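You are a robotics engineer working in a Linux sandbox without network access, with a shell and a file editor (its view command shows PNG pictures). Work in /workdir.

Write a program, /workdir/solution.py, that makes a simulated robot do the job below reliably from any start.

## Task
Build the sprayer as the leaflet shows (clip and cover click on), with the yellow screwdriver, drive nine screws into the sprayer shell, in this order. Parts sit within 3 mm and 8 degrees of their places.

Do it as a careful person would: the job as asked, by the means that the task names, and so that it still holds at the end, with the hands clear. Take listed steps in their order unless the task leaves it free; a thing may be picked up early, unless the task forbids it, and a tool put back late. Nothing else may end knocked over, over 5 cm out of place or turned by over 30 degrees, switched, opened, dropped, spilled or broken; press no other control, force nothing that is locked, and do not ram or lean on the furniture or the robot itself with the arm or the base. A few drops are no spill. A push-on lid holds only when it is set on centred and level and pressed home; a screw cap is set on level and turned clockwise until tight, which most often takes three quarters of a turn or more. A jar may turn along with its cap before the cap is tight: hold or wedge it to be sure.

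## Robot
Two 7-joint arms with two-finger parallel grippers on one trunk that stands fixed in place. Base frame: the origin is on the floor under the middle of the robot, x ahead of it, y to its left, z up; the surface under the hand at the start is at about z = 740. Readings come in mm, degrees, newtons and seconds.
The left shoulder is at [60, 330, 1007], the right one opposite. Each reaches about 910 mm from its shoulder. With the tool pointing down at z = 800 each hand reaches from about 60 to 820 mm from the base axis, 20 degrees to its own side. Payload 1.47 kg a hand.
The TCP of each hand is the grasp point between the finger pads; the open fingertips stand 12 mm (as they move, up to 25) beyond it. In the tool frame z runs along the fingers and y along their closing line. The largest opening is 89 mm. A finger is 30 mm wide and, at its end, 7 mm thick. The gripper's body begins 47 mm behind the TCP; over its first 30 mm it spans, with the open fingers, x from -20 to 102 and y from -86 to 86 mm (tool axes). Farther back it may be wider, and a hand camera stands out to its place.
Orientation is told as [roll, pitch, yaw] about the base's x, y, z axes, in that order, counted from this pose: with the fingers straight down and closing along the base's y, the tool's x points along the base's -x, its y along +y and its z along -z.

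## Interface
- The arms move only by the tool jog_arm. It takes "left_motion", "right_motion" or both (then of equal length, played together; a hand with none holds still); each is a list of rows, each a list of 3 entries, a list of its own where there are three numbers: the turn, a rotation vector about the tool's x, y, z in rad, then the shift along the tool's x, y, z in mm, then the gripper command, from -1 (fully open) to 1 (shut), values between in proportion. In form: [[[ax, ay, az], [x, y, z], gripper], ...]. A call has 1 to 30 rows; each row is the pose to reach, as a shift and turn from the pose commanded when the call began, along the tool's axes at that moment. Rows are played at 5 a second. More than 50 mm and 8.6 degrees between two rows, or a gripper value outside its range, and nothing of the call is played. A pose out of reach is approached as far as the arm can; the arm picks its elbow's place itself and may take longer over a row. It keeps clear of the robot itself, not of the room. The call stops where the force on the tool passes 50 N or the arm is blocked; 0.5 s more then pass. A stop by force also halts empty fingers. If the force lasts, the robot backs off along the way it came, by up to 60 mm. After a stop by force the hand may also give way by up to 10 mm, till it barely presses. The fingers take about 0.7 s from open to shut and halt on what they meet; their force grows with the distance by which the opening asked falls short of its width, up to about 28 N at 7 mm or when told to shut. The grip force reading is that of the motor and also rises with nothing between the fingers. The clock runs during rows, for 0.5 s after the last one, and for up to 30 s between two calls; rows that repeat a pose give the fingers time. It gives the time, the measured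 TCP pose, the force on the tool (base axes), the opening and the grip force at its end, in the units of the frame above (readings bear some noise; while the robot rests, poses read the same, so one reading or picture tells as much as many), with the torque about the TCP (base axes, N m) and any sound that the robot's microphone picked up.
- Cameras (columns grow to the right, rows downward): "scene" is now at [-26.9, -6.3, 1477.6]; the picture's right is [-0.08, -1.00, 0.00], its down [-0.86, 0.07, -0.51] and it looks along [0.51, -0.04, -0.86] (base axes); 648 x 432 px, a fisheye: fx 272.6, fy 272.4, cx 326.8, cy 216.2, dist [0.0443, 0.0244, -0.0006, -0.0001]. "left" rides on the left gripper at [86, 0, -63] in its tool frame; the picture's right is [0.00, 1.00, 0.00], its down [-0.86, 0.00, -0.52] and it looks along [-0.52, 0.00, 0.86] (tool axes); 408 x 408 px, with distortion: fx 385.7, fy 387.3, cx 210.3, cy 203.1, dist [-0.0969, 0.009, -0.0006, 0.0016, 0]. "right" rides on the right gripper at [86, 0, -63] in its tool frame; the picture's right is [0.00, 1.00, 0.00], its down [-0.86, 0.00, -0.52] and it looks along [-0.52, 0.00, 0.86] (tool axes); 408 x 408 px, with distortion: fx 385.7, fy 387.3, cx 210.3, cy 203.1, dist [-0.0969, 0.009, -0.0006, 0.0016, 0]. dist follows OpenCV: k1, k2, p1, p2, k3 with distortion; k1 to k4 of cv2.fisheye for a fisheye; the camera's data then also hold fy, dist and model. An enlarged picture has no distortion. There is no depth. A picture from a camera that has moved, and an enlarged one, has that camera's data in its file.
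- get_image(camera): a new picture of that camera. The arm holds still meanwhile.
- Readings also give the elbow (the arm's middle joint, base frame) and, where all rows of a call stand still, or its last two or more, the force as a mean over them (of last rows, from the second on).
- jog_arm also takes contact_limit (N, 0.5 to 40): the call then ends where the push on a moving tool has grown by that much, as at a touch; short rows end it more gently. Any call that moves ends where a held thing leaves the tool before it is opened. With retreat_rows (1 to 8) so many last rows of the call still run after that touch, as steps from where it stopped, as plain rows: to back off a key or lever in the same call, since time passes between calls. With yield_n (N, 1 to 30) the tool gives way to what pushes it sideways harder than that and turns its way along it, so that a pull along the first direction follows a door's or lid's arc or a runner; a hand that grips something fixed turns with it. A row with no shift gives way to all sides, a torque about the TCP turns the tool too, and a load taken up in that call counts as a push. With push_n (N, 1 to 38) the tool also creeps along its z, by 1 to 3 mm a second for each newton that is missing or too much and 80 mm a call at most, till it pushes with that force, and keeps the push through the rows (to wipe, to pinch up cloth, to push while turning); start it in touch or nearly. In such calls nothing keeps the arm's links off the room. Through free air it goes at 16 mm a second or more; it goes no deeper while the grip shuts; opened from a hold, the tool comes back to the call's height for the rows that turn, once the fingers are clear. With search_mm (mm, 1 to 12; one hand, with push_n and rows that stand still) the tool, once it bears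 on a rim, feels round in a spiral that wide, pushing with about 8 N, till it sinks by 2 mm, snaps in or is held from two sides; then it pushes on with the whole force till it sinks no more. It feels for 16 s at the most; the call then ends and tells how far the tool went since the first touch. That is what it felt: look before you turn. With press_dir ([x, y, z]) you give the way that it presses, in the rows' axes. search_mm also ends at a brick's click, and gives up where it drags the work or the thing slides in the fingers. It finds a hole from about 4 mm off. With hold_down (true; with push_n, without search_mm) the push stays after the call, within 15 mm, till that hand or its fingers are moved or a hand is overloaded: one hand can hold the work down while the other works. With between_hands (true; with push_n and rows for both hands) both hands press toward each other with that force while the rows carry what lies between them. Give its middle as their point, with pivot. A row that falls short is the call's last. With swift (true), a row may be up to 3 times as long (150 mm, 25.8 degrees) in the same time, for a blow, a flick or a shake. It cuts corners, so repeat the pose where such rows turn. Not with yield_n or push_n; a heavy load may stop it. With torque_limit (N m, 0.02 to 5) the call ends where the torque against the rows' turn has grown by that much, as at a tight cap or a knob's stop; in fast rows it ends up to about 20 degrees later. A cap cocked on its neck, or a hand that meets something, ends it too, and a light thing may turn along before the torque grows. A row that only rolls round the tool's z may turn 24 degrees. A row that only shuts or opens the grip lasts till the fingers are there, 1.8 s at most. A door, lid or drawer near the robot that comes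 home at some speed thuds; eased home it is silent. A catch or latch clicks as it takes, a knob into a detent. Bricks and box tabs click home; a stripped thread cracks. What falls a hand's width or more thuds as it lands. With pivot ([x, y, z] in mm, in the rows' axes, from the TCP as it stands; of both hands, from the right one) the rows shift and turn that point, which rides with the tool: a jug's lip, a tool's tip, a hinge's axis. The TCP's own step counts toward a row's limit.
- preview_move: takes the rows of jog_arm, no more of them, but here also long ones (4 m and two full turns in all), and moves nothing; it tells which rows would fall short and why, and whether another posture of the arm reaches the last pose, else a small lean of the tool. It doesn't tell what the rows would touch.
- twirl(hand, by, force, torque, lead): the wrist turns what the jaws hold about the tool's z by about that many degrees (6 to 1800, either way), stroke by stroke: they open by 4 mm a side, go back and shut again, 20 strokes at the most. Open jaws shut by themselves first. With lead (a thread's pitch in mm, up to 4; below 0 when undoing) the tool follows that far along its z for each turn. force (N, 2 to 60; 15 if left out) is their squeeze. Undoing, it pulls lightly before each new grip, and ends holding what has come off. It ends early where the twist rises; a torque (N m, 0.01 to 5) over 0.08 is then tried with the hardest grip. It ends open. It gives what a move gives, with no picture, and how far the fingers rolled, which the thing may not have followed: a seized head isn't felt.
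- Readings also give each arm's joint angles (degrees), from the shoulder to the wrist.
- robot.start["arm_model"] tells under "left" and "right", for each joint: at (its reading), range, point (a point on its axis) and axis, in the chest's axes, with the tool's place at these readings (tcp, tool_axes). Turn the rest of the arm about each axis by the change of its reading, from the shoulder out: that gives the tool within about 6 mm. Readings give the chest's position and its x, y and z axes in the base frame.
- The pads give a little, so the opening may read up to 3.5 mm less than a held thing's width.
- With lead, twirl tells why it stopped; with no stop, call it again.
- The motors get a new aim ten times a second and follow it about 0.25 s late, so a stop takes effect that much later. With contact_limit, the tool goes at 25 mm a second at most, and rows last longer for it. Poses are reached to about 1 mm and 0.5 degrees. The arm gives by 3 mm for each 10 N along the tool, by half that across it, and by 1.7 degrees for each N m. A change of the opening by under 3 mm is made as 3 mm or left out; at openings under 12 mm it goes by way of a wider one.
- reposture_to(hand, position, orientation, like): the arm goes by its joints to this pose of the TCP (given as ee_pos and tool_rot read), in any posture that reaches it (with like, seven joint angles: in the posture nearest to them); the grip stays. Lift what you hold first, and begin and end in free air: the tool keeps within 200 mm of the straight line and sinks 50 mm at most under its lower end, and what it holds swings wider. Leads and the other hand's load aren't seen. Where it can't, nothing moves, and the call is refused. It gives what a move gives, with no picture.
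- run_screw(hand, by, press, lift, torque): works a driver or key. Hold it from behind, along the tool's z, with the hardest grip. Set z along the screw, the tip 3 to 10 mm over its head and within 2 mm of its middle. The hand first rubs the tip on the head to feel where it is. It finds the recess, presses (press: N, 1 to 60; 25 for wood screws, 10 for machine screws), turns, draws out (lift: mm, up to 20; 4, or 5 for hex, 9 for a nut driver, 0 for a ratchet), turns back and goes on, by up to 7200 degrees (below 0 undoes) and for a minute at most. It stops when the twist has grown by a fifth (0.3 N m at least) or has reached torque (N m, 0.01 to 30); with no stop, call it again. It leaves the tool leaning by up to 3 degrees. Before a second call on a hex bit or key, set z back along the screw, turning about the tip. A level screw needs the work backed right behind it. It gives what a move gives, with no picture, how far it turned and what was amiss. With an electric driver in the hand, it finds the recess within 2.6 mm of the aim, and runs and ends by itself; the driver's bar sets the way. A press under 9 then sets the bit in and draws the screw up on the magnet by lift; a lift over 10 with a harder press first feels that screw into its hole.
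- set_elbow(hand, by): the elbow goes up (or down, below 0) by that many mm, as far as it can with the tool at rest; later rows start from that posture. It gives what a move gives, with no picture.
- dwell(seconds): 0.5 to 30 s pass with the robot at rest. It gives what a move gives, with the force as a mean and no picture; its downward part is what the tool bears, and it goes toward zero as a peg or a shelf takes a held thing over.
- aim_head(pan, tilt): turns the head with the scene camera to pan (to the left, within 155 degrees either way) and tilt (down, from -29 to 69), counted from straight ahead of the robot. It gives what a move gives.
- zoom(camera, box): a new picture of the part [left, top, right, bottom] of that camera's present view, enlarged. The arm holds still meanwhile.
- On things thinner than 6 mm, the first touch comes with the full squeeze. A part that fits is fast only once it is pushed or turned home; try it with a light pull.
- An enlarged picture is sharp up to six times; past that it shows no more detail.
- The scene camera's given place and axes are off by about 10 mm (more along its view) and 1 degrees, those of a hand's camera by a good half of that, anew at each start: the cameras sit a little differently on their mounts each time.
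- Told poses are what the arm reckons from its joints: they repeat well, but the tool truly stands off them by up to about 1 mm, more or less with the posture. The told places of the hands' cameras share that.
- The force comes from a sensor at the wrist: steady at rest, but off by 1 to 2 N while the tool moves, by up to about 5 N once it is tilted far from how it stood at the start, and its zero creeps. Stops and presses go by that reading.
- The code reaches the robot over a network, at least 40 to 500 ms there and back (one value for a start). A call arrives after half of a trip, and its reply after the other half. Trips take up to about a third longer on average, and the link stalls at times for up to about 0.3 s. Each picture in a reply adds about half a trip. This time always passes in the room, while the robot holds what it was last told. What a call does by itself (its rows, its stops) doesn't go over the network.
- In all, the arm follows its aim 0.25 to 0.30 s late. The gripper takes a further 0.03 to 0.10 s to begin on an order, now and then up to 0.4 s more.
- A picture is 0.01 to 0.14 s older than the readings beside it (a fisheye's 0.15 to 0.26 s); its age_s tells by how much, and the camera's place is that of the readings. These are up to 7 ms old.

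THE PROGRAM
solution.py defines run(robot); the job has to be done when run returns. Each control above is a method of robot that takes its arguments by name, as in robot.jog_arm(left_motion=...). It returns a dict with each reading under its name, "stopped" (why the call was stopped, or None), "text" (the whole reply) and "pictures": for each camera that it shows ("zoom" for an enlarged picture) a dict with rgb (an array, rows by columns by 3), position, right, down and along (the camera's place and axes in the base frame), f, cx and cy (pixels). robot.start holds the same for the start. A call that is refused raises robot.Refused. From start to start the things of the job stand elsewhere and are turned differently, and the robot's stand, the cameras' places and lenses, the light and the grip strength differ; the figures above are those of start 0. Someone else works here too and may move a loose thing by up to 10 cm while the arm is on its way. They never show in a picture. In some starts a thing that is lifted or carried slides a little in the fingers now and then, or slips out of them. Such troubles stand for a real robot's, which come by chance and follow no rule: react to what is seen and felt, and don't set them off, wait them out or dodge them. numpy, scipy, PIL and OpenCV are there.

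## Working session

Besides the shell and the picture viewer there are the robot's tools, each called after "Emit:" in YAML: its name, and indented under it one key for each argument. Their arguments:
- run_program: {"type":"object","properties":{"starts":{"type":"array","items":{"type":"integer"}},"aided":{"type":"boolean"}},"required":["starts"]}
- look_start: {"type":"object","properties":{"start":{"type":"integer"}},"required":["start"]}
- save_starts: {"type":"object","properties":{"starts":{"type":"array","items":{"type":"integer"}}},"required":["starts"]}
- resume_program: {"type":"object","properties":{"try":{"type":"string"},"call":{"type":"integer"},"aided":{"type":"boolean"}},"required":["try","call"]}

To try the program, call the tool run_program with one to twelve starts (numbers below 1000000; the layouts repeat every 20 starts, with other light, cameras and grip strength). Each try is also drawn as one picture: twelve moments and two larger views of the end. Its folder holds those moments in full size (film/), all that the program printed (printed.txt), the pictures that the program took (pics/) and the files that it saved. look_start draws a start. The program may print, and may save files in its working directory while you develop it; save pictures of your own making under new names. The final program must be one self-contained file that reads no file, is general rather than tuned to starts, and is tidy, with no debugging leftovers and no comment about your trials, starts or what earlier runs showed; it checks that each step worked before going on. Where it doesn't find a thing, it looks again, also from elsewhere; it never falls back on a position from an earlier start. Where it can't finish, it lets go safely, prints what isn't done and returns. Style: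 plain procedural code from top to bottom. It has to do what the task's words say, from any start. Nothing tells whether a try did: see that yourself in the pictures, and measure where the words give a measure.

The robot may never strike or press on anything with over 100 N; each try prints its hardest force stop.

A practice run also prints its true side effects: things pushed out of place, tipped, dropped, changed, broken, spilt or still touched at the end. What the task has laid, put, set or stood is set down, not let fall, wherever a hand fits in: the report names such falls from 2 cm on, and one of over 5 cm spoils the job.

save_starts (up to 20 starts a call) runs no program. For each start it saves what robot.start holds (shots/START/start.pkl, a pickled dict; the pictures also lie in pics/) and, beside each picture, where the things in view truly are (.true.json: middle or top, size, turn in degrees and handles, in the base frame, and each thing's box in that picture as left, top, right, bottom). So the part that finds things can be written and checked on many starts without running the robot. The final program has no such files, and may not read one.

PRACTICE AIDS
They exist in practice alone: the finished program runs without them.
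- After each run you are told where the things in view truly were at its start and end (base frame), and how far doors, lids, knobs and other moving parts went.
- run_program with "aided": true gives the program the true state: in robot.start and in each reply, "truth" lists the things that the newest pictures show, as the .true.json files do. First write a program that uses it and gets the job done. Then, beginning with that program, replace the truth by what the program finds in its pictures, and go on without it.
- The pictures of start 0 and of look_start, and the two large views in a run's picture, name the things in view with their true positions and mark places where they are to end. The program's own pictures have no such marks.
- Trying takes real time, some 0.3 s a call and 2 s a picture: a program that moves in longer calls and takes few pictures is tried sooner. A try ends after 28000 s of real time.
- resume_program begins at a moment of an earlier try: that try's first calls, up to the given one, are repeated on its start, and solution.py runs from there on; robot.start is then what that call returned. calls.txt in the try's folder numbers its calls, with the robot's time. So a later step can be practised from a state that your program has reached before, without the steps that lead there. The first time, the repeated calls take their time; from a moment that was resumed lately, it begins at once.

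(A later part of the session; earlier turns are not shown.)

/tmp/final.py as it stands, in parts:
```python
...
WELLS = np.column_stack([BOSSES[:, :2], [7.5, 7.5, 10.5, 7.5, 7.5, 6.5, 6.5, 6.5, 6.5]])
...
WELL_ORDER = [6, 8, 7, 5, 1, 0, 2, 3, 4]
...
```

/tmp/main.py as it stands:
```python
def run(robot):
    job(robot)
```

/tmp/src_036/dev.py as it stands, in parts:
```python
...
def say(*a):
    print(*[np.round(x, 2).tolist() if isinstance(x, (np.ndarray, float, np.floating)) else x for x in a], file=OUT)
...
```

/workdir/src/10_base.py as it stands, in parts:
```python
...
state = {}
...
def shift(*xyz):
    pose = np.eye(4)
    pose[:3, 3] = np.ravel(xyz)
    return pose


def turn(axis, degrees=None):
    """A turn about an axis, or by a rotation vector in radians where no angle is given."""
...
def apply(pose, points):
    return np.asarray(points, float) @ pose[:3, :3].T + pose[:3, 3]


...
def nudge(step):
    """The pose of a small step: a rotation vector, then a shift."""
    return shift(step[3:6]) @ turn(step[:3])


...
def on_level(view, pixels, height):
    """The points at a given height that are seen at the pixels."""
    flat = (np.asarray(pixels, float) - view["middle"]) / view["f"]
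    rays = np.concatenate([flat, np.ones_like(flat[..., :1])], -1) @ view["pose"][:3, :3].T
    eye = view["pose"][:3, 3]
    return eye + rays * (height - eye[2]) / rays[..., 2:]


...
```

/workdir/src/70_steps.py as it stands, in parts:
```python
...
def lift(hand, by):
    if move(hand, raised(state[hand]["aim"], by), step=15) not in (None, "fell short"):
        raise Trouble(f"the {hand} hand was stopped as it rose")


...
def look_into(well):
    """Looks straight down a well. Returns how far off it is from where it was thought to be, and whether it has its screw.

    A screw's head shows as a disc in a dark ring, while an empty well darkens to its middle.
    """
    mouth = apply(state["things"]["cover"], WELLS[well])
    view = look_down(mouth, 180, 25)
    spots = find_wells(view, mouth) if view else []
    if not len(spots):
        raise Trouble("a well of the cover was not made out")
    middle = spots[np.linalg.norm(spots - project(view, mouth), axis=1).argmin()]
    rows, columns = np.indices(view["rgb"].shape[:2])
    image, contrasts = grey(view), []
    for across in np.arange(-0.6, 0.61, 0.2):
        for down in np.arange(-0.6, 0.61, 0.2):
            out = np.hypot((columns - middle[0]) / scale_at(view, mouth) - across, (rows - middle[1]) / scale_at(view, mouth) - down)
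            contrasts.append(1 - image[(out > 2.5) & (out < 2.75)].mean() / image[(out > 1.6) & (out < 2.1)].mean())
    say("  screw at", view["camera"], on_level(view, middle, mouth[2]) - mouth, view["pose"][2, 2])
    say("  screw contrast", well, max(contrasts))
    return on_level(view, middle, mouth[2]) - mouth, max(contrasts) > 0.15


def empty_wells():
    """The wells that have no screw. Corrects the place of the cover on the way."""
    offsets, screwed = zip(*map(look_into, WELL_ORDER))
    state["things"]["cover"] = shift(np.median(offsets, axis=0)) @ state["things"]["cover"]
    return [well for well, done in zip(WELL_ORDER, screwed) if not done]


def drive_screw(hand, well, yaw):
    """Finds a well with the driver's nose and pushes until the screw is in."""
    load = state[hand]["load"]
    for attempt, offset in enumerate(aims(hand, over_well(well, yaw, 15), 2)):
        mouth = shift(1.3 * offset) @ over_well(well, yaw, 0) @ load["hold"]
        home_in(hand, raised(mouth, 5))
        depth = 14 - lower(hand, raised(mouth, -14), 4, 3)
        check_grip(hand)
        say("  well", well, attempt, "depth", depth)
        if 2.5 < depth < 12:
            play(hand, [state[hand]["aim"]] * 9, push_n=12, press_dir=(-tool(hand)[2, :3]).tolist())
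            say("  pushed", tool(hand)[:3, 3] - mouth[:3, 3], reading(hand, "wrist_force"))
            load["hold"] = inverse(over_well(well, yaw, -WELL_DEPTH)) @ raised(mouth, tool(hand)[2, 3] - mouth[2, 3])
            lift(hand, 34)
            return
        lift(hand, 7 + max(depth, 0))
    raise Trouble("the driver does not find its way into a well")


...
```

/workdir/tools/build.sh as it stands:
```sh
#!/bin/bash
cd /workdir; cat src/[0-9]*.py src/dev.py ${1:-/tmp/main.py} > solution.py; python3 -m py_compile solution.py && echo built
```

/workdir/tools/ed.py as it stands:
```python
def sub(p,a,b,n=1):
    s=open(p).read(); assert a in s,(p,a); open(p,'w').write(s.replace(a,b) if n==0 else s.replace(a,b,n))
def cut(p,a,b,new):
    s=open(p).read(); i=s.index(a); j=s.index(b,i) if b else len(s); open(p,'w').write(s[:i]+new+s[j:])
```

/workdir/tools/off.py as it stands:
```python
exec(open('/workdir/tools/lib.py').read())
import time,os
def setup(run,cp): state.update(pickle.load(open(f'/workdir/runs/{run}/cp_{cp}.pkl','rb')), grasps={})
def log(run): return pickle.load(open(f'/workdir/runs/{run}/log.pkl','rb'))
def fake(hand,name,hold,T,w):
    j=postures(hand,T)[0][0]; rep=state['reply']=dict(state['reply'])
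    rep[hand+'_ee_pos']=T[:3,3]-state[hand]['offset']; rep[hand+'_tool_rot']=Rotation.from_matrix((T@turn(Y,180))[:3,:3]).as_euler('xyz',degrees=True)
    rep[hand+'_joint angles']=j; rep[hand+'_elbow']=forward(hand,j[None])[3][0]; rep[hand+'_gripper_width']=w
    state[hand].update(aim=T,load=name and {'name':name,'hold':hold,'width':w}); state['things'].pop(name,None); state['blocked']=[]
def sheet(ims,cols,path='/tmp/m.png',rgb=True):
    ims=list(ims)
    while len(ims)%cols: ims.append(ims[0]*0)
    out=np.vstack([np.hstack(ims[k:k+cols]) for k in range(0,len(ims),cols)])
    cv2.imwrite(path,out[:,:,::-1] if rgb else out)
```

View /tmp/m.png

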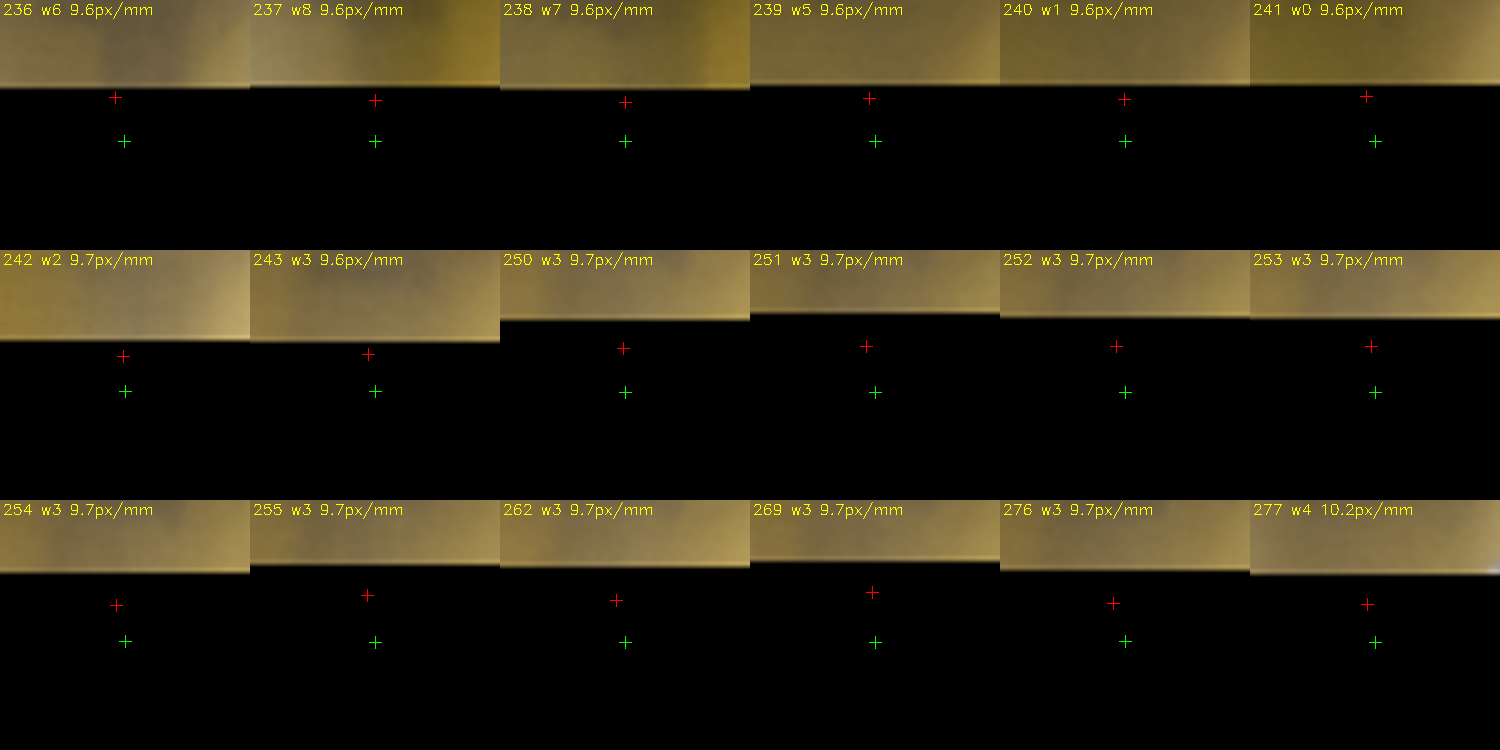

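```bash
cd /workdir && cat > /tmp/w2.py <<'E'
exec(open('/workdir/tools/off.py').read())
import glob
W=apply(turn(Z,-90),WELLS[WELL_ORDER]); res=[]
for f in sorted(glob.glob('/workdir/runs/0[45]*_start*/out.txt')):
    o=[eval(l[l.index('['):l.index(']')+1]) for l in open(f) if l.startswith('  screw at')]
    if len(o)<9: continue
    o=np.array(o[:9])
    fit=least_squares(lambda v:(apply(nudge([0,0,*v,0]),W)-W-o)[:,:2].ravel(),np.zeros(3),loss='soft_l1',f_scale=0.3)
    r0=np.linalg.norm((o-np.median(o,0))[:,:2],axis=1); r1=np.linalg.norm(fit.fun.reshape(-1,2),axis=1)
    res.append((np.degrees(fit.x[0]),r0.max(),r1.max(),*(-fit.fun.reshape(-1,2)[:,0])))
res=np.array(res); print(len(res))
print('yaw',np.percentile(np.abs(res[:,0]),[50,90,100]).round(2),'worst well: shift only',np.percentile(res[:,1],[50,90,100]).round(2),'with yaw',np.percentile(res[:,2],[50,90,100]).round(2))
print('mean x residual per well',dict(zip(WELL_ORDER,res[:,3:].mean(0).round(2).tolist())))
E
python /tmp/w2.py; tail -42 runs/058_start413/out.txt | grep -v "screw \|fits" | cut -c1-200; sed -n '/^def place(/,/^def /p;/^def recover/,/^def /p' src/70_steps.py
```

```text
32
yaw [0.24 0.39 0.59] worst well: shift only [0.76 1.25 1.46] with yaw [0.34 0.54 0.73]
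mean x residual per well {6: 0.0, 8: 0.04, 7: 0.0, 5: -0.03, 1: -0.01, 0: 0.04, 2: -0.02, 3: -0.02, 4: -0.0}
  pushed [0.22, 1.06, -7.48] [-1.1, -0.8, 10.3]
  level True
   glance driver moved 3.32 share 0.94 0.96 [-1.73, 0.45, -0.79] w 33.5
   watch cost inf 0
   show [4.6, 9.47, 10.6]
   anchor left 1.49 [-1.04, 1.81, 0.53]
   anchor left 0.22 [0.72, 1.2, -0.54]
reposture left [8.1, 11.2, 46.6, 126.3, 42.1, 26.7, 97.2] [37.8, 8.44, 15.66, 125.31, 50.8, 30.63, 91.67] [348.85, -142.41, 911.95]
   -> [36.4, 8.3, 17.1, 125.5, 50.8, 30.5, 91.3] (np.float64(0.5064592547906934), np.float64(0.2928486730930069))
   watch cost 3.22 2
   watch driver 0.81 slid 2.71 [0.4, 1.71, -1.73] [-0.55, 0.45, 1.05]  [401.78, -270.22, 822.18] [401.53, -273.43, 824.44]
   glance driver moved 6.61 share 0.93 0.94 [-1.69, -0.45, -1.56] w 33.5
      > stopped in row 1 (right hand): the held thing left the tool; the commanded pose is now the measured one HEARD None
TROUBLE the right hand was stopped on its way 1825.7 
  let go: the driver has slipped out of the fingers
reposture right [82.9, -31.5, -72.2, 142.7, -1.6, 35.7, -68.2] [-0.89, -8.72, 9.18, 139.67, 43.86, 47.38, -101.65] [466.64, -182.43, 918.53]
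   -> [0.0, -8.7, 8.3, 139.6, 43.5, 47.4, -101.3] (np.float64(0.292937141861044), np.float64(0.1021753190645618))
  spots driver right [[613.0, -23.04, 748.0]] near [612.47, 0.24, 791.5]
inspect driver right 1.66 [610.13, -2.87, 757.07] [-77.97, 0.07, -0.0] moved [22.3, 77.97] ground [0.07, 0.07] 
   tumbled 1.62 against 1.62
inspect driver right 1.62 [610.33, -2.94, 756.89] [-78.14, -0.4, 0.0] moved [0.24, 0.44] ground [0.11, 0.4] 
DONE ['screws'] 1903.1 425.47
def place(hand, goal, snug, drop=0):
    """Sets the load down at a goal. Where that is snug and the load lands on an edge, measures the hold and feels around."""
    load = state[hand]["load"]
    name = load["name"]
    above = 30 if name == "shell" else 24
    for attempt, offset in enumerate(aims(hand, raised(goal, 40), 1.2)):
        target = shift(0.9 * offset) @ raised(goal @ load["hold"], drop)
        home_in(hand, raised(target, above))
        below = 3 if snug else 10
        high = lower(hand, raised(target, -below), 7 if snug and name not in HANDLES else 3.5) - below
        check_grip(hand)
        if snug and name == "shell":
            high = wriggle(hand, target)
        say("   placed", name, attempt, high, load_pose(hand)[:3, 3] - goal[:3, 3])
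        if high < (3 if name in ("shell", *PRESS_POINTS) else 1.6) or clicked() or attempt > 1 and not snug:
            release(hand)
            return
        lift(hand, above - high)
    raise Trouble(f"the {name} does not go down into its place")


def let_go(hand):
def recover():
    """Gets both hands empty and clear after a step has gone wrong."""
    for hand in sorted(HANDS, key=lambda hand: bool(state[hand]["load"])):
        if state[hand]["load"]:
            let_go(hand)
        if state[hand]["grip"] == 1:
            set_opening(hand, opened(float(reading(hand, "gripper_width")), 2.5))
        rise(hand, 30)
        park(hand)


def press(name, point, force):
```

```bash
cd /workdir && python - <<'E'
exec(open('/workdir/tools/ed.py').read())
p='src/70_steps.py'
sub(p,'''    """Looks straight down a well. Returns how far off it is from where it was thought to be, and whether it has its screw.
''','''    """Looks straight down a well. Returns where its mouth is, and whether it has its screw.
''')
sub(p,'''    return on_level(view, middle, mouth[2]) - mouth, max(contrasts) > 0.15''','''    return on_level(view, middle, mouth[2]), max(contrasts) > 0.15''')
sub(p,'''    """The wells that have no screw. Corrects the place of the cover on the way."""
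    offsets, screwed = zip(*map(look_into, WELL_ORDER))
    state["things"]["cover"] = shift(np.median(offsets, axis=0)) @ state["things"]["cover"]
''','''    """The wells that have no screw. Corrects the place and the turn of the cover on the way."""
    mouths, screwed = zip(*map(look_into, WELL_ORDER))
    cover = state["things"]["cover"]
    step = least_squares(lambda step: (apply(cover @ nudge([0, 0, *step, 0]), WELLS[WELL_ORDER]) - mouths)[:, :2].ravel(),
                         np.zeros(3), loss="soft_l1", f_scale=0.3).x
    say("  cover step", np.degrees(step[0]), step[1:])
    state["things"]["cover"] = cover @ nudge([0, 0, *step, 0])
''')
sub(p,'''    """Finds a well with the driver's nose and pushes until the screw is in."""
    load = state[hand]["load"]
''','''    """Finds a well with the driver's nose and pushes until the screw is in.

    On the slope of the barrel, a nose that comes to rest low has missed on the downhill side.
    """
    load, climb = state[hand]["load"], 0.0
    uphill = state["things"]["cover"][:3, 1] * np.sign(60 - WELLS[well, 1]) * (WELLS[well, 1] > 30)
''')
sub(p,'''        mouth = shift(1.3 * offset) @ over_well''','''        mouth = shift(1.3 * offset + climb * uphill) @ over_well''')
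sub(p,'''        lift(hand, 7 + max(depth, 0))
''','''        climb = np.clip(climb + 0.4 * depth, -1.5, 2.5)
        lift(hand, 7 + max(depth, 0))
''')
E
sed -n '/^def empty_wells/,/^def level_over/p' src/70_steps.py; grep -n "def over_well" -A6 src/*.py; tools/build.sh /tmp/main.py
```

```text
def empty_wells():
    """The wells that have no screw. Corrects the place and the turn of the cover on the way."""
    mouths, screwed = zip(*map(look_into, WELL_ORDER))
    cover = state["things"]["cover"]
    step = least_squares(lambda step: (apply(cover @ nudge([0, 0, *step, 0]), WELLS[WELL_ORDER]) - mouths)[:, :2].ravel(),
                         np.zeros(3), loss="soft_l1", f_scale=0.3).x
    say("  cover step", np.degrees(step[0]), step[1:])
    state["things"]["cover"] = cover @ nudge([0, 0, *step, 0])
    return [well for well, done in zip(WELL_ORDER, screwed) if not done]


def drive_screw(hand, well, yaw):
    """Finds a well with the driver's nose and pushes until the screw is in.

    On the slope of the barrel, a nose that comes to rest low has missed on the downhill side.
    """
    load, climb = state[hand]["load"], 0.0
    uphill = state["things"]["cover"][:3, 1] * np.sign(60 - WELLS[well, 1]) * (WELLS[well, 1] > 30)
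    for attempt, offset in enumerate(aims(hand, over_well(well, yaw, 15), 2)):
        mouth = shift(1.3 * offset + climb * uphill) @ over_well(well, yaw, 0) @ load["hold"]
        home_in(hand, raised(mouth, 5))
        depth = 14 - lower(hand, raised(mouth, -14), 4, 3)
        check_grip(hand)
        say("  well", well, attempt, "depth", depth)
        if 2.5 < depth < 12:
            play(hand, [state[hand]["aim"]] * 9, push_n=12, press_dir=(-tool(hand)[2, :3]).tolist())
            say("  pushed", tool(hand)[:3, 3] - mouth[:3, 3], reading(hand, "wrist_force"))
            load["hold"] = inverse(over_well(well, yaw, -WELL_DEPTH)) @ raised(mouth, tool(hand)[2, 3] - mouth[2, 3])
            lift(hand, 34)
            return
        climb = np.clip(climb + 0.4 * depth, -1.5, 2.5)
        lift(hand, 7 + max(depth, 0))
    raise Trouble("the driver does not find its way into a well")


def level_over_cover(hand, yaw):
src/60_plan.py:195:def over_well(well, yaw, above):
src/60_plan.py-196-    """The pose of the driver upright with its nose so far above the mouth of a well."""
src/60_plan.py-197-    return shift(apply(state["things"]["cover"], WELLS[well]) + [0, 0, NOSE + above]) @ turn(Z, yaw) @ turn(Y, 90)
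src/60_plan.py-198-
src/60_plan.py-199-
src/60_plan.py-200-def driver_hold(along, lean, depth):
src/60_plan.py-201-    """A hold on the driver's side near its waist, leaning towards the nose, with the hand's camera towards the rear end."""
built
```

Emit:
run_program:
  starts: [453,430,431,432,434,435,436,437,438,439]

```text
start 453: the program ran to its end; ended at 1085 s after 733 calls; force stops 0; side effects: none; picture: runs/059_start453/film.png
truly, at the start (base frame, mm): pump motor middle [483.0, 180.0, 760.0], turned -101.0 degrees; pump head middle [567.0, 97.0, 753.0], turned 60.0 degrees; green circuit board middle [481.0, 44.0, 763.0], turned -90.0 degrees; line filter middle [416.0, 180.0, 758.0], turned -101.0 degrees; brass jet middle [416.0, 109.0, 755.0], turned 90.0 degrees; blue lamp board middle [416.0, 40.0, 761.0], turned -90.0 degrees; red contact middle [368.0, 135.0, 762.0], turned -90.0 degrees; black contact middle [318.0, 135.0, 762.0], turned -90.0 degrees; sprayer cell middle [342.0, 191.0, 757.0], turned -90.0 degrees; teal micro switch middle [256.0, 161.0, 750.0], turned 89.0 degrees; orange motor clip middle [435.0, 322.0, 746.0], turned 27.0 degrees; sprayer cover middle [471.0, -460.0, 753.0], turned 170.0 degrees; yellow screwdriver middle [614.0, 2.0, 757.0], turned -170.0 degrees; sprayer shell middle [453.0, -150.0, 771.0], turned -90.0 degrees; grey parts board middle [406.0, 113.0, 749.0], turned -90.0 degrees
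truly, at the end (base frame, mm): pump motor middle [513.0, -73.0, 778.0], turned -81.0 degrees; pump head middle [512.0, -109.0, 778.0], turned -90.0 degrees; green circuit board middle [511.0, -148.0, 777.0], turned -90.0 degrees; line filter middle [513.0, -189.0, 778.0], turned -81.0 degrees; brass jet middle [513.0, -234.0, 778.0], turned -48.0 degrees; red contact middle [458.0, -75.0, 777.0], turned -90.0 degrees; black contact middle [387.0, -75.0, 777.0], turned -90.0 degrees; sprayer cell middle [423.0, -74.0, 780.0], turned -90.0 degrees; orange motor clip middle [513.0, -73.0, 784.0], turned 90.0 degrees; sprayer cover middle [453.0, -150.0, 791.0], turned -90.0 degrees; yellow screwdriver middle [615.0, -1.0, 757.0], turned -170.0 degrees; sprayer shell middle [453.0, -150.0, 771.0], turned -90.0 degrees

start 430: the program ran to its end; ended at 1370 s after 862 calls; force stops 0; side effects: none; picture: runs/059_start430/film.png
truly, at the start (base frame, mm): pump motor middle [634.0, 215.0, 760.0], turned -116.0 degrees; pump head middle [358.0, 58.0, 753.0], turned 98.0 degrees; green circuit board middle [596.0, 84.0, 763.0], turned -105.0 degrees; line filter middle [569.0, 233.0, 758.0], turned -116.0 degrees; brass jet middle [551.0, 164.0, 755.0], turned 75.0 degrees; blue lamp board middle [532.0, 98.0, 761.0], turned -105.0 degrees; red contact middle [511.0, 201.0, 762.0], turned -105.0 degrees; black contact middle [463.0, 214.0, 762.0], turned -105.0 degrees; sprayer cell middle [501.0, 262.0, 757.0], turned -105.0 degrees; teal micro switch middle [388.0, -36.0, 750.0], turned 52.0 degrees; orange motor clip middle [720.0, -74.0, 746.0], turned 24.0 degrees; sprayer cover middle [503.0, -455.0, 753.0], turned 109.0 degrees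; yellow screwdriver middle [428.0, -213.0, 757.0], turned -177.0 degrees; sprayer shell middle [553.0, -150.0, 771.0], turned -90.0 degrees; grey parts board middle [541.0, 170.0, 749.0], turned -105.0 degrees
truly, at the end (base frame, mm): pump motor middle [613.0, -73.0, 778.0], turned -78.0 degrees; pump head middle [612.0, -108.0, 778.0], turned -90.0 degrees; green circuit board middle [611.0, -147.0, 777.0], turned -90.0 degrees; line filter middle [613.0, -188.0, 778.0], turned -78.0 degrees; brass jet middle [614.0, -233.0, 778.0], turned -26.0 degrees; blue lamp board middle [613.0, -240.0, 781.0], turned -90.0 degrees; red contact middle [558.0, -75.0, 777.0], turned -90.0 degrees; black contact middle [487.0, -75.0, 777.0], turned -90.0 degrees; sprayer cell middle [522.0, -75.0, 780.0], turned -89.0 degrees; orange motor clip middle [613.0, -73.0, 784.0], turned -90.0 degrees; sprayer cover middle [553.0, -150.0, 791.0], turned -90.0 degrees; yellow screwdriver middle [427.0, -212.0, 757.0], turned -176.0 degrees; sprayer shell middle [553.0, -150.0, 771.0], turned -90.0 degrees

start 431: the program ran to its end; ended at 1383 s after 757 calls; force stops 0; side effects: none; picture: runs/059_start431/film.png
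truly, at the start (base frame, mm): pump motor middle [519.0, 295.0, 760.0], turned -106.0 degrees; pump head middle [628.0, 152.0, 753.0], turned -36.0 degrees; green circuit board middle [505.0, 160.0, 763.0], turned -95.0 degrees; line filter middle [452.0, 301.0, 758.0], turned -106.0 degrees; brass jet middle [446.0, 230.0, 755.0], turned 86.0 degrees; blue lamp board middle [440.0, 161.0, 761.0], turned -95.0 degrees; red contact middle [400.0, 259.0, 762.0], turned -95.0 degrees; black contact middle [351.0, 263.0, 762.0], turned -95.0 degrees; sprayer cell middle [379.0, 317.0, 757.0], turned -95.0 degrees; orange motor clip middle [365.0, 412.0, 746.0], turned -112.0 degrees; sprayer cover middle [540.0, -395.0, 753.0], turned 10.0 degrees; yellow screwdriver middle [484.0, -218.0, 757.0], turned -105.0 degrees; sprayer shell middle [503.0, -50.0, 771.0], turned -90.0 degrees; grey parts board middle [436.0, 234.0, 749.0], turned -95.0 degrees; leaflet middle [774.0, 88.0, 873.0], turned -93.0 degrees
truly, at the end (base frame, mm): pump motor middle [563.0, 27.0, 778.0], turned -61.0 degrees; pump head middle [563.0, -8.0, 778.0], turned -90.0 degrees; green circuit board middle [561.0, -48.0, 777.0], turned -90.0 degrees; line filter middle [564.0, -89.0, 778.0], turned -56.0 degrees; brass jet middle [563.0, -133.0, 778.0], turned 24.0 degrees; blue lamp board middle [563.0, -140.0, 781.0], turned -90.0 degrees; red contact middle [509.0, 26.0, 777.0], turned -90.0 degrees; black contact middle [437.0, 26.0, 777.0], turned -90.0 degrees; sprayer cell middle [474.0, 25.0, 780.0], turned -90.0 degrees; orange motor clip middle [563.0, 27.0, 784.0], turned -89.0 degrees; sprayer cover middle [503.0, -49.0, 791.0], turned -90.0 degrees; yellow screwdriver middle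 [484.0, -217.0, 757.0], turned -105.0 degrees; sprayer shell middle [503.0, -49.0, 771.0], turned -90.0 degrees; grey parts board middle [436.0, 234.0, 749.0], turned -95.0 degrees

start 432: the program ran to its end; ended at 1263 s after 808 calls; force stops 0; side effects: none; picture: runs/059_start432/film.png
truly, at the start (base frame, mm): pump motor middle [545.0, 269.0, 760.0], turned -98.0 degrees; pump head middle [367.0, 337.0, 756.0], turned 50.0 degrees; green circuit board middle [537.0, 134.0, 763.0], turned -93.0 degrees; line filter middle [479.0, 273.0, 758.0], turned -98.0 degrees; brass jet middle [475.0, 202.0, 755.0], turned 87.0 degrees; blue lamp board middle [471.0, 133.0, 761.0], turned -93.0 degrees; sprayer cell middle [405.0, 287.0, 757.0], turned -93.0 degrees; teal micro switch middle [569.0, 213.0, 756.0], turned 112.0 degrees; orange motor clip middle [331.0, 18.0, 746.0], turned 43.0 degrees; sprayer cover middle [475.0, -418.0, 753.0], turned -104.0 degrees; yellow screwdriver middle [713.0, -312.0, 757.0], turned 129.0 degrees; sprayer shell middle [503.0, -100.0, 771.0], turned -90.0 degrees
truly, at the end (base frame, mm): sprayer cover middle [503.0, -99.0, 791.0], turned -90.0 degrees; yellow screwdriver middle [711.0, -312.0, 757.0], turned 129.0 degrees; sprayer shell middle [503.0, -100.0, 771.0], turned -90.0 degrees

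start 434: the program ran to its end; ended at 1376 s after 803 calls; force stops 0; side effects: none; picture: runs/059_start434/film.png
truly, at the start (base frame, mm): pump motor middle [648.0, 293.0, 760.0], turned -100.0 degrees; pump head middle [401.0, 280.0, 753.0], turned 36.0 degrees; green circuit board middle [646.0, 157.0, 763.0], turned -90.0 degrees; line filter middle [581.0, 293.0, 758.0], turned -100.0 degrees; brass jet middle [581.0, 222.0, 755.0], turned 91.0 degrees; blue lamp board middle [581.0, 153.0, 761.0], turned -90.0 degrees; red contact middle [533.0, 247.0, 762.0], turned -90.0 degrees; black contact middle [483.0, 247.0, 762.0], turned -90.0 degrees; sprayer cell middle [507.0, 303.0, 757.0], turned -90.0 degrees; teal micro switch middle [560.0, 356.0, 743.0], turned -169.0 degrees; orange motor clip middle [712.0, 279.0, 746.0], turned -35.0 degrees; sprayer cover middle [528.0, -335.0, 753.0], turned -90.0 degrees; yellow screwdriver middle [375.0, 18.0, 757.0], turned 161.0 degrees; sprayer shell middle [603.0, -50.0, 771.0], turned -90.0 degrees; grey parts board middle [571.0, 225.0, 749.0], turned -90.0 degrees
truly, at the end (base frame, mm): pump motor middle [662.0, 26.0, 778.0], turned -77.0 degrees; pump head middle [662.0, -9.0, 778.0], turned -90.0 degrees; green circuit board middle [660.0, -48.0, 777.0], turned -90.0 degrees; line filter middle [662.0, -89.0, 778.0], turned -78.0 degrees; brass jet middle [662.0, -134.0, 778.0], turned -50.0 degrees; blue lamp board middle [662.0, -140.0, 781.0], turned -90.0 degrees; red contact middle [608.0, 25.0, 777.0], turned -90.0 degrees; black contact middle [537.0, 26.0, 777.0], turned -90.0 degrees; sprayer cell middle [573.0, 25.0, 780.0], turned -90.0 degrees; teal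 micro switch middle [624.0, -13.0, 780.0], turned 90.0 degrees; orange motor clip middle [663.0, 27.0, 784.0], turned -90.0 degrees; sprayer cover middle [603.0, -49.0, 791.0], turned -90.0 degrees; yellow screwdriver middle [376.0, 19.0, 757.0], turned 162.0 degrees; sprayer shell middle [603.0, -50.0, 771.0], turned -90.0 degrees

start 435: the program ran to its end; ended at 1088 s after 715 calls; force stops 0; side effects: none; picture: runs/059_start435/film.png
truly, at the start (base frame, mm): pump motor middle [453.0, 230.0, 760.0], turned -84.0 degrees; pump head middle [586.0, 72.0, 753.0], turned 42.0 degrees; green circuit board middle [491.0, 100.0, 763.0], turned -73.0 degrees; line filter middle [389.0, 211.0, 758.0], turned -84.0 degrees; brass jet middle [410.0, 143.0, 755.0], turned 107.0 degrees; blue lamp board middle [430.0, 77.0, 761.0], turned -73.0 degrees; red contact middle [356.0, 153.0, 762.0], turned -73.0 degrees; sprayer cell middle [315.0, 199.0, 757.0], turned -73.0 degrees; orange motor clip middle [621.0, 129.0, 746.0], turned 57.0 degrees; sprayer cover middle [477.0, -475.0, 753.0], turned -149.0 degrees; yellow screwdriver middle [621.0, -124.0, 757.0], turned 7.0 degrees; sprayer shell middle [453.0, -150.0, 771.0], turned -90.0 degrees; grey parts board middle [399.0, 143.0, 749.0], turned -73.0 degrees
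truly, at the end (base frame, mm): pump motor middle [513.0, -73.0, 778.0], turned -73.0 degrees; pump head middle [513.0, -109.0, 778.0], turned -90.0 degrees; green circuit board middle [511.0, -147.0, 777.0], turned -90.0 degrees; line filter middle [513.0, -188.0, 778.0], turned -73.0 degrees; brass jet middle [514.0, -233.0, 778.0], turned 0.0 degrees; blue lamp board middle [514.0, -240.0, 781.0], turned -90.0 degrees; red contact middle [459.0, -74.0, 777.0], turned -90.0 degrees; sprayer cell middle [424.0, -75.0, 780.0], turned -90.0 degrees; orange motor clip middle [513.0, -73.0, 784.0], turned -89.0 degrees; sprayer cover middle [454.0, -150.0, 791.0], turned -90.0 degrees; yellow screwdriver middle [622.0, -124.0, 757.0], turned 7.0 degrees; sprayer shell middle [454.0, -150.0, 771.0], turned -90.0 degrees

start 436: the program ran to its end; ended at 971 s after 689 calls; force stops 0; side effects: none; picture: runs/059_start436/film.png
truly, at the start (base frame, mm): pump motor middle [548.0, 235.0, 760.0], turned -108.0 degrees; pump head middle [658.0, -116.0, 753.0], turned -66.0 degrees; green circuit board middle [531.0, 100.0, 763.0], turned -96.0 degrees; line filter middle [482.0, 242.0, 758.0], turned -108.0 degrees; brass jet middle [474.0, 172.0, 755.0], turned 84.0 degrees; blue lamp board middle [466.0, 103.0, 761.0], turned -96.0 degrees; red contact middle [429.0, 202.0, 762.0], turned -96.0 degrees; black contact middle [379.0, 208.0, 762.0], turned -96.0 degrees; sprayer cell middle [409.0, 260.0, 757.0], turned -96.0 degrees; teal micro switch middle [625.0, 181.0, 750.0], turned 165.0 degrees; orange motor clip middle [591.0, 240.0, 750.0], turned -6.0 degrees; sprayer cover middle [562.0, -488.0, 753.0], turned 35.0 degrees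; yellow screwdriver middle [435.0, -276.0, 757.0], turned -52.0 degrees; sprayer shell middle [503.0, -100.0, 771.0], turned -90.0 degrees; grey parts board middle [464.0, 176.0, 749.0], turned -96.0 degrees; leaflet middle [849.0, 59.0, 873.0], turned -92.0 degrees
truly, at the end (base frame, mm): pump motor middle [563.0, -24.0, 778.0], turned -51.0 degrees; green circuit board middle [561.0, -98.0, 777.0], turned -90.0 degrees; line filter middle [563.0, -139.0, 778.0], turned -76.0 degrees; brass jet middle [563.0, -184.0, 778.0], turned -14.0 degrees; blue lamp board middle [562.0, -190.0, 781.0], turned -90.0 degrees; red contact middle [509.0, -25.0, 777.0], turned -90.0 degrees; black contact middle [437.0, -24.0, 777.0], turned -90.0 degrees; sprayer cell middle [474.0, -24.0, 780.0], turned -90.0 degrees; teal micro switch middle [524.0, -62.0, 780.0], turned -91.0 degrees; orange motor clip middle [563.0, -23.0, 784.0], turned -90.0 degrees; sprayer cover middle [503.0, -99.0, 791.0], turned -90.0 degrees; yellow screwdriver middle [434.0, -276.0, 757.0], turned -52.0 degrees; sprayer shell middle [503.0, -100.0, 771.0], turned -90.0 degrees

start 437: the program ran to its end; ended at 1103 s after 772 calls; force stops 0; side effects: none; picture: runs/059_start437/film.png
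truly, at the start (base frame, mm): pump motor middle [477.0, 293.0, 760.0], turned -103.0 degrees; pump head middle [276.0, -39.0, 753.0], turned -67.0 degrees; green circuit board middle [469.0, 157.0, 763.0], turned -92.0 degrees; line filter middle [410.0, 295.0, 758.0], turned -103.0 degrees; brass jet middle [407.0, 224.0, 755.0], turned 89.0 degrees; blue lamp board middle [404.0, 156.0, 761.0], turned -92.0 degrees; red contact middle [360.0, 251.0, 762.0], turned -92.0 degrees; sprayer cell middle [336.0, 308.0, 757.0], turned -92.0 degrees; teal micro switch middle [445.0, 231.0, 756.0], turned 105.0 degrees; orange motor clip middle [568.0, 369.0, 746.0], turned 24.0 degrees; sprayer cover middle [378.0, -438.0, 753.0], turned -11.0 degrees; yellow screwdriver middle [589.0, -342.0, 757.0], turned -17.0 degrees; sprayer shell middle [453.0, -50.0, 771.0], turned -90.0 degrees; grey parts board middle [397.0, 228.0, 749.0], turned -92.0 degrees; leaflet middle [736.0, 33.0, 873.0], turned -88.0 degrees
truly, at the end (base frame, mm): pump motor middle [513.0, 27.0, 778.0], turned -71.0 degrees; green circuit board middle [511.0, -48.0, 777.0], turned -90.0 degrees; line filter middle [513.0, -88.0, 778.0], turned -46.0 degrees; brass jet middle [514.0, -133.0, 778.0], turned 9.0 degrees; blue lamp board middle [514.0, -140.0, 781.0], turned -90.0 degrees; red contact middle [459.0, 25.0, 777.0], turned -90.0 degrees; sprayer cell middle [424.0, 25.0, 780.0], turned -90.0 degrees; teal micro switch middle [475.0, -13.0, 780.0], turned -89.0 degrees; orange motor clip middle [513.0, 27.0, 784.0], turned -89.0 degrees; sprayer cover middle [453.0, -50.0, 791.0], turned -90.0 degrees; yellow screwdriver middle [589.0, -341.0, 757.0], turned -17.0 degrees; sprayer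 shell middle [453.0, -50.0, 771.0], turned -90.0 degrees; grey parts board middle [397.0, 228.0, 749.0], turned -92.0 degrees

start 438: the program ran to its end; ended at 1360 s after 837 calls; force stops 0; side effects: none; picture: runs/059_start438/film.png
truly, at the start (base frame, mm): pump motor middle [617.0, 243.0, 760.0], turned -93.0 degrees; pump head middle [747.0, -12.0, 753.0], turned 107.0 degrees; green circuit board middle [632.0, 108.0, 763.0], turned -83.0 degrees; line filter middle [551.0, 235.0, 758.0], turned -93.0 degrees; brass jet middle [560.0, 165.0, 755.0], turned 98.0 degrees; blue lamp board middle [568.0, 96.0, 761.0], turned -83.0 degrees; red contact middle [509.0, 183.0, 762.0], turned -83.0 degrees; black contact middle [459.0, 177.0, 762.0], turned -83.0 degrees; sprayer cell middle [476.0, 236.0, 757.0], turned -83.0 degrees; teal micro switch middle [563.0, 303.0, 750.0], turned 177.0 degrees; orange motor clip middle [805.0, 5.0, 746.0], turned -161.0 degrees; sprayer cover middle [496.0, -409.0, 753.0], turned -89.0 degrees; yellow screwdriver middle [656.0, -373.0, 757.0], turned -2.0 degrees; sprayer shell middle [603.0, -100.0, 771.0], turned -90.0 degrees; grey parts board middle [549.0, 166.0, 749.0], turned -83.0 degrees
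truly, at the end (base frame, mm): pump motor middle [663.0, -23.0, 778.0], turned -76.0 degrees; green circuit board middle [661.0, -97.0, 777.0], turned -90.0 degrees; line filter middle [663.0, -138.0, 778.0], turned -79.0 degrees; brass jet middle [662.0, -183.0, 778.0], turned -66.0 degrees; red contact middle [608.0, -25.0, 777.0], turned -90.0 degrees; black contact middle [537.0, -25.0, 777.0], turned -90.0 degrees; sprayer cell middle [573.0, -25.0, 780.0], turned -90.0 degrees; teal micro switch middle [624.0, -62.0, 780.0], turned -90.0 degrees; sprayer cover middle [603.0, -99.0, 791.0], turned -90.0 degrees; yellow screwdriver middle [655.0, -374.0, 757.0], turned -3.0 degrees; sprayer shell middle [603.0, -100.0, 771.0], turned -90.0 degrees

start 439: the program ran to its end; ended at 2201 s after 1209 calls; force stops 0; side effects: none; picture: runs/059_start439/film.png
truly, at the start (base frame, mm): pump motor middle [610.0, 285.0, 760.0], turned -92.0 degrees; pump head middle [780.0, 76.0, 753.0], turned 72.0 degrees; green circuit board middle [629.0, 150.0, 763.0], turned -81.0 degrees; line filter middle [544.0, 275.0, 758.0], turned -92.0 degrees; brass jet middle [555.0, 205.0, 755.0], turned 100.0 degrees; blue lamp board middle [566.0, 136.0, 761.0], turned -81.0 degrees; red contact middle [504.0, 222.0, 762.0], turned -81.0 degrees; black contact middle [454.0, 214.0, 762.0], turned -81.0 degrees; sprayer cell middle [469.0, 273.0, 757.0], turned -81.0 degrees; teal micro switch middle [678.0, 51.0, 743.0], turned 8.0 degrees; orange motor clip middle [420.0, -31.0, 746.0], turned -33.0 degrees; sprayer cover middle [553.0, -383.0, 753.0], turned 89.0 degrees; yellow screwdriver middle [432.0, -108.0, 760.0], turned 84.0 degrees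; sprayer shell middle [603.0, -100.0, 771.0], turned -90.0 degrees; grey parts board middle [544.0, 206.0, 749.0], turned -81.0 degrees
truly, at the end (base frame, mm): pump motor middle [663.0, -24.0, 778.0], turned -153.0 degrees; pump head middle [662.0, -59.0, 778.0], turned -90.0 degrees; green circuit board middle [660.0, -98.0, 777.0], turned -90.0 degrees; line filter middle [662.0, -139.0, 778.0], turned -73.0 degrees; brass jet middle [663.0, -184.0, 778.0], turned 180.0 degrees; blue lamp board middle [662.0, -190.0, 781.0], turned -90.0 degrees; red contact middle [609.0, -25.0, 777.0], turned -90.0 degrees; black contact middle [537.0, -25.0, 777.0], turned 90.0 degrees; sprayer cell middle [574.0, -25.0, 780.0], turned -90.0 degrees; teal micro switch middle [624.0, -63.0, 780.0], turned -90.0 degrees; sprayer cover middle [603.0, -99.0, 791.0], turned -90.0 degrees; yellow screwdriver middle [435.0, -105.0, 760.0], turned 83.0 degrees; sprayer shell middle [603.0, -100.0, 771.0], turned -90.0 degrees
```

```bash
cd /workdir; for d in runs/059_*; do echo "== $d $(wc -c < $d/printed.txt) wells: $(grep -E '^  well' $d/out.txt | awk '{printf "%s/%s:%s ",$2,$3,$5}')"; echo "   cover tries: $(grep -c 'placed cover' $d/out.txt)  $(grep 'cover step' $d/out.txt | head -1)"; grep -E "TROUBLE|FAILED" $d/out.txt | cut -c1-130; done; grep -E "=====" runs/059_start439/out.txt | awk '{printf "%s:%s ",$2,$3}'
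```

```text
== runs/059_start430 0 wells: 6/0:3.76 8/0:7.62 7/0:7.9 5/0:7.81 1/0:7.4 0/0:8.2 2/0:6.9 3/0:6.8 4/0:6.9 7/0:7.07 
   cover tries: 1    cover step -0.34 [-0.34, 0.98]
TROUBLE the right hand was stopped on its way: stopped in row 6 (right hand): the held thing left the tool; the commanded pose is 
== runs/059_start431 0 wells: 6/0:7.01 8/0:7.9 7/0:7.51 5/0:8.0 1/0:7.6 0/0:7.7 2/0:6.88 3/0:6.75 4/0:6.8 
   cover tries: 2    cover step -0.29 [-0.44, 0.02]
== runs/059_start432 0 wells: 6/0:7.3 8/0:8.0 7/0:7.79 5/0:7.4 1/0:8.0 0/0:7.6 2/0:6.91 3/0:7.21 4/0:6.56 
   cover tries: 1    cover step -0.34 [-0.04, -0.42]
== runs/059_start434 0 wells: 6/0:7.76 8/0:8.2 7/0:7.5 5/0:7.82 1/0:7.6 0/0:7.5 2/0:6.98 3/0:7.09 4/0:7.0 
   cover tries: 1    cover step -0.37 [-0.43, 0.57]
TROUBLE the left hand was stopped as it rose 415.6 
== runs/059_start435 0 wells: 6/0:8.67 8/0:7.69 7/0:7.81 5/0:7.71 1/0:7.8 0/0:7.6 2/0:7.39 3/0:7.58 4/0:6.5 
   cover tries: 1    cover step -0.41 [-0.56, 0.21]
== runs/059_start436 0 wells: 6/0:7.64 8/0:7.89 7/0:7.7 5/0:7.81 1/0:7.7 0/0:7.5 2/0:6.4 3/0:7.1 4/0:6.8 
   cover tries: 1    cover step -0.31 [-0.14, -0.07]
== runs/059_start437 0 wells: 6/0:8.29 8/0:7.6 7/0:7.7 5/0:7.7 1/0:7.5 0/0:7.8 2/0:7.08 3/0:7.5 4/0:6.5 
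   cover tries: 1    cover step -0.14 [0.44, 0.22]
== runs/059_start438 0 wells: 6/0:8.02 8/0:8.1 7/0:7.68 5/0:7.8 1/0:7.8 0/0:7.3 2/0:6.2 3/0:6.9 4/0:6.8 
   cover tries: 1    cover step -0.44 [-0.2, -0.03]
TROUBLE the head has moved 184.5 
TROUBLE the right hand was stopped as it rose 605.2 
== runs/059_start439 0 wells: 6/0:8.26 8/0:7.71 7/0:7.73 5/0:7.89 1/0:7.4 0/0:7.7 2/0:6.6 3/0:7.19 4/0:6.8 
   cover tries: 1    cover step -0.2 [0.02, -0.38]
TROUBLE the left hand was stopped as it rose 712.0 
TROUBLE the black has moved 789.1 
TROUBLE the black has moved 847.2 
TROUBLE the black has moved 918.4 
TROUBLE the fingers missed the black 969.4 
TROUBLE the fingers missed the black 1023.2 
TROUBLE the left hand was stopped on its way: stopped in row 5 (left hand): the held thing left the tool; the commanded pose is no
== runs/059_start453 0 wells: 6/0:7.24 8/0:7.8 7/0:7.71 5/0:7.6 1/0:7.7 0/0:7.7 2/0:7.09 3/0:6.89 4/0:6.5 
   cover tries: 1    cover step -0.22 [-0.32, 0.31]
shell:90.5 motor:90.5 head:143.1 clip:253.4 filter:410.2 green:499.4 jet:548.8 lamp:597.0 black:674.2 red:1407.0 cell:1439.5 switch:1475.0 cover:1593.5 screws:1808.8 
```

```bash
cd /workdir && sed -n '/===== screws/,$p' runs/059_start430/out.txt | grep -E "  well|pushed|TROUBLE|contrast|glance|plan|watch driver|HEARD" | cut -c1-150 | awk '/contrast/{printf "%s:%s ",$3,$4; next}{print}' | head -60
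```

```text
6:0.009999999776482582 8:0.019999999552965164 7:0.019999999552965164 5:0.009999999776482582 1:-0.009999999776482582 0:0.029999999329447746 2:0.03999999910593033 3:0.019999999552965164 4:-0.05000000074505806  plan driver right 0.56 120 [-26.41, 0.0, 17.6] [0.34, 0.0, -0.94] [427.25, -212.03, 757.0]
   watch driver 0.72 slid 2.24 [-0.28, 0.38, 2.13] [0.79, -0.27, -0.33]  [502.17, -29.49, 928.36] [504.03, -30.94, 927.37]
   glance driver moved 1.47 share 0.92 None [0.73, -0.23, 0.25] w 33.5
  well 6 0 depth 3.76
  pushed [0.54, 1.3, -4.16] [-3.8, -0.5, 9.4]
   glance driver moved 7.66 share 0.92 0.92 [-3.56, 0.64, 1.15] w 33.5
   watch driver 0.8 slid 0.25 [-0.12, 0.21, -0.03] [0.22, -0.13, -0.01]  [472.66, -135.79, 903.47] [472.45, -136.06, 903.37]
   glance driver moved 1.9 share 0.92 0.92 [1.13, -0.24, -0.23] w 33.5
  well 8 0 depth 7.62
  pushed [0.68, 0.66, -8.02] [-3.1, -0.8, 9.2]
   glance driver moved 1.3 share 0.94 0.92 [-0.12, 0.39, 0.08] w 33.5
  well 7 0 depth 7.9
  pushed [-0.06, 0.16, -8.1] [-2.6, -0.5, 8.0]
   glance driver moved 0.74 share 0.87 0.94 [-0.33, -0.1, 0.03] w 33.5
  well 5 0 depth 7.81
  pushed [0.34, 0.71, -8.11] [-3.7, -0.6, 10.6]
   glance driver moved 0.42 share 0.93 0.87 [0.25, -0.05, 0.01] w 33.5
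  well 1 0 depth 7.4
  pushed [0.38, 0.37, -7.6] [-2.8, -0.9, 9.4]
   glance driver moved 0.39 share 0.92 0.93 [0.07, 0.08, -0.31] w 33.5
  well 0 0 depth 8.2
  pushed [0.98, 0.42, -9.2] [-2.5, -0.8, 9.1]
   glance driver moved 0.26 share 0.92 0.92 [0.07, 0.03, -0.04] w 33.5
  well 2 0 depth 6.9
  pushed [0.59, 0.31, -7.5] [-1.2, -0.2, 8.9]
   glance driver moved 1.16 share 0.93 0.92 [0.17, -0.02, 0.51] w 33.5
  well 3 0 depth 6.8
  pushed [0.87, 0.41, -8.2] [-1.6, 0.3, 9.6]
   glance driver moved 1.87 share 0.92 0.93 [-0.32, -0.55, -0.49] w 33.5
  well 4 0 depth 6.9
  pushed [0.57, 0.17, -7.1] [-2.0, -0.5, 8.7]
   glance driver moved 3.57 share 0.94 0.92 [0.02, -0.96, 2.84] w 33.5
   watch driver 0.89 slid 5.05 [2.27, -1.37, 4.71] [-0.29, 1.26, 0.47]  [426.91, -212.08, 796.77] [426.1, -211.6, 793.56]
   glance driver moved 2.85 share 0.94 0.94 [-0.23, -0.2, -0.59] w 33.5
6:0.4699999988079071 8:0.46000000834465027 7:0.14000000059604645 5:0.46000000834465027 1:0.3499999940395355 0:0.46000000834465027 2:0.4699999988079071 3:0.47999998927116394 4:0.41999998688697815  plan driver right 0.56 120 [-26.41, 0.0, 17.6] [0.34, 0.0, -0.94] [427.25, -212.03, 757.0]
   watch driver 0.83 slid 2.12 [0.73, -0.53, 2.09] [0.4, 0.45, 0.47]  [471.95, -65.27, 903.84] [472.37, -66.75, 903.8]
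   glance driver moved 4.32 share 0.93 None [0.71, 0.09, 1.0] w 33.5
  well 7 0 depth 7.07
  pushed [0.81, 1.35, -7.37] [-3.2, -0.7, 8.3]
   glance driver moved 3.74 share 0.92 0.93 [-0.62, -1.18, 0.45] w 33.5
   watch driver 0.81 slid 1.77 [1.08, -0.5, 1.11] [-0.37, -0.51, -0.06]  [427.19, -211.89, 796.84] [426.38, -211.31, 794.62]
   glance driver moved 2.4 share 0.91 0.92 [-0.15, -0.08, -0.48] w 33.5
6:0.44999998807907104 8:0.4699999988079071 7:0.1899999976158142 5:0.46000000834465027 1:0.36000001430511475 0:0.44999998807907104 2:0.49000000953674316 3:0.5 4:0.4399999976158142 
```

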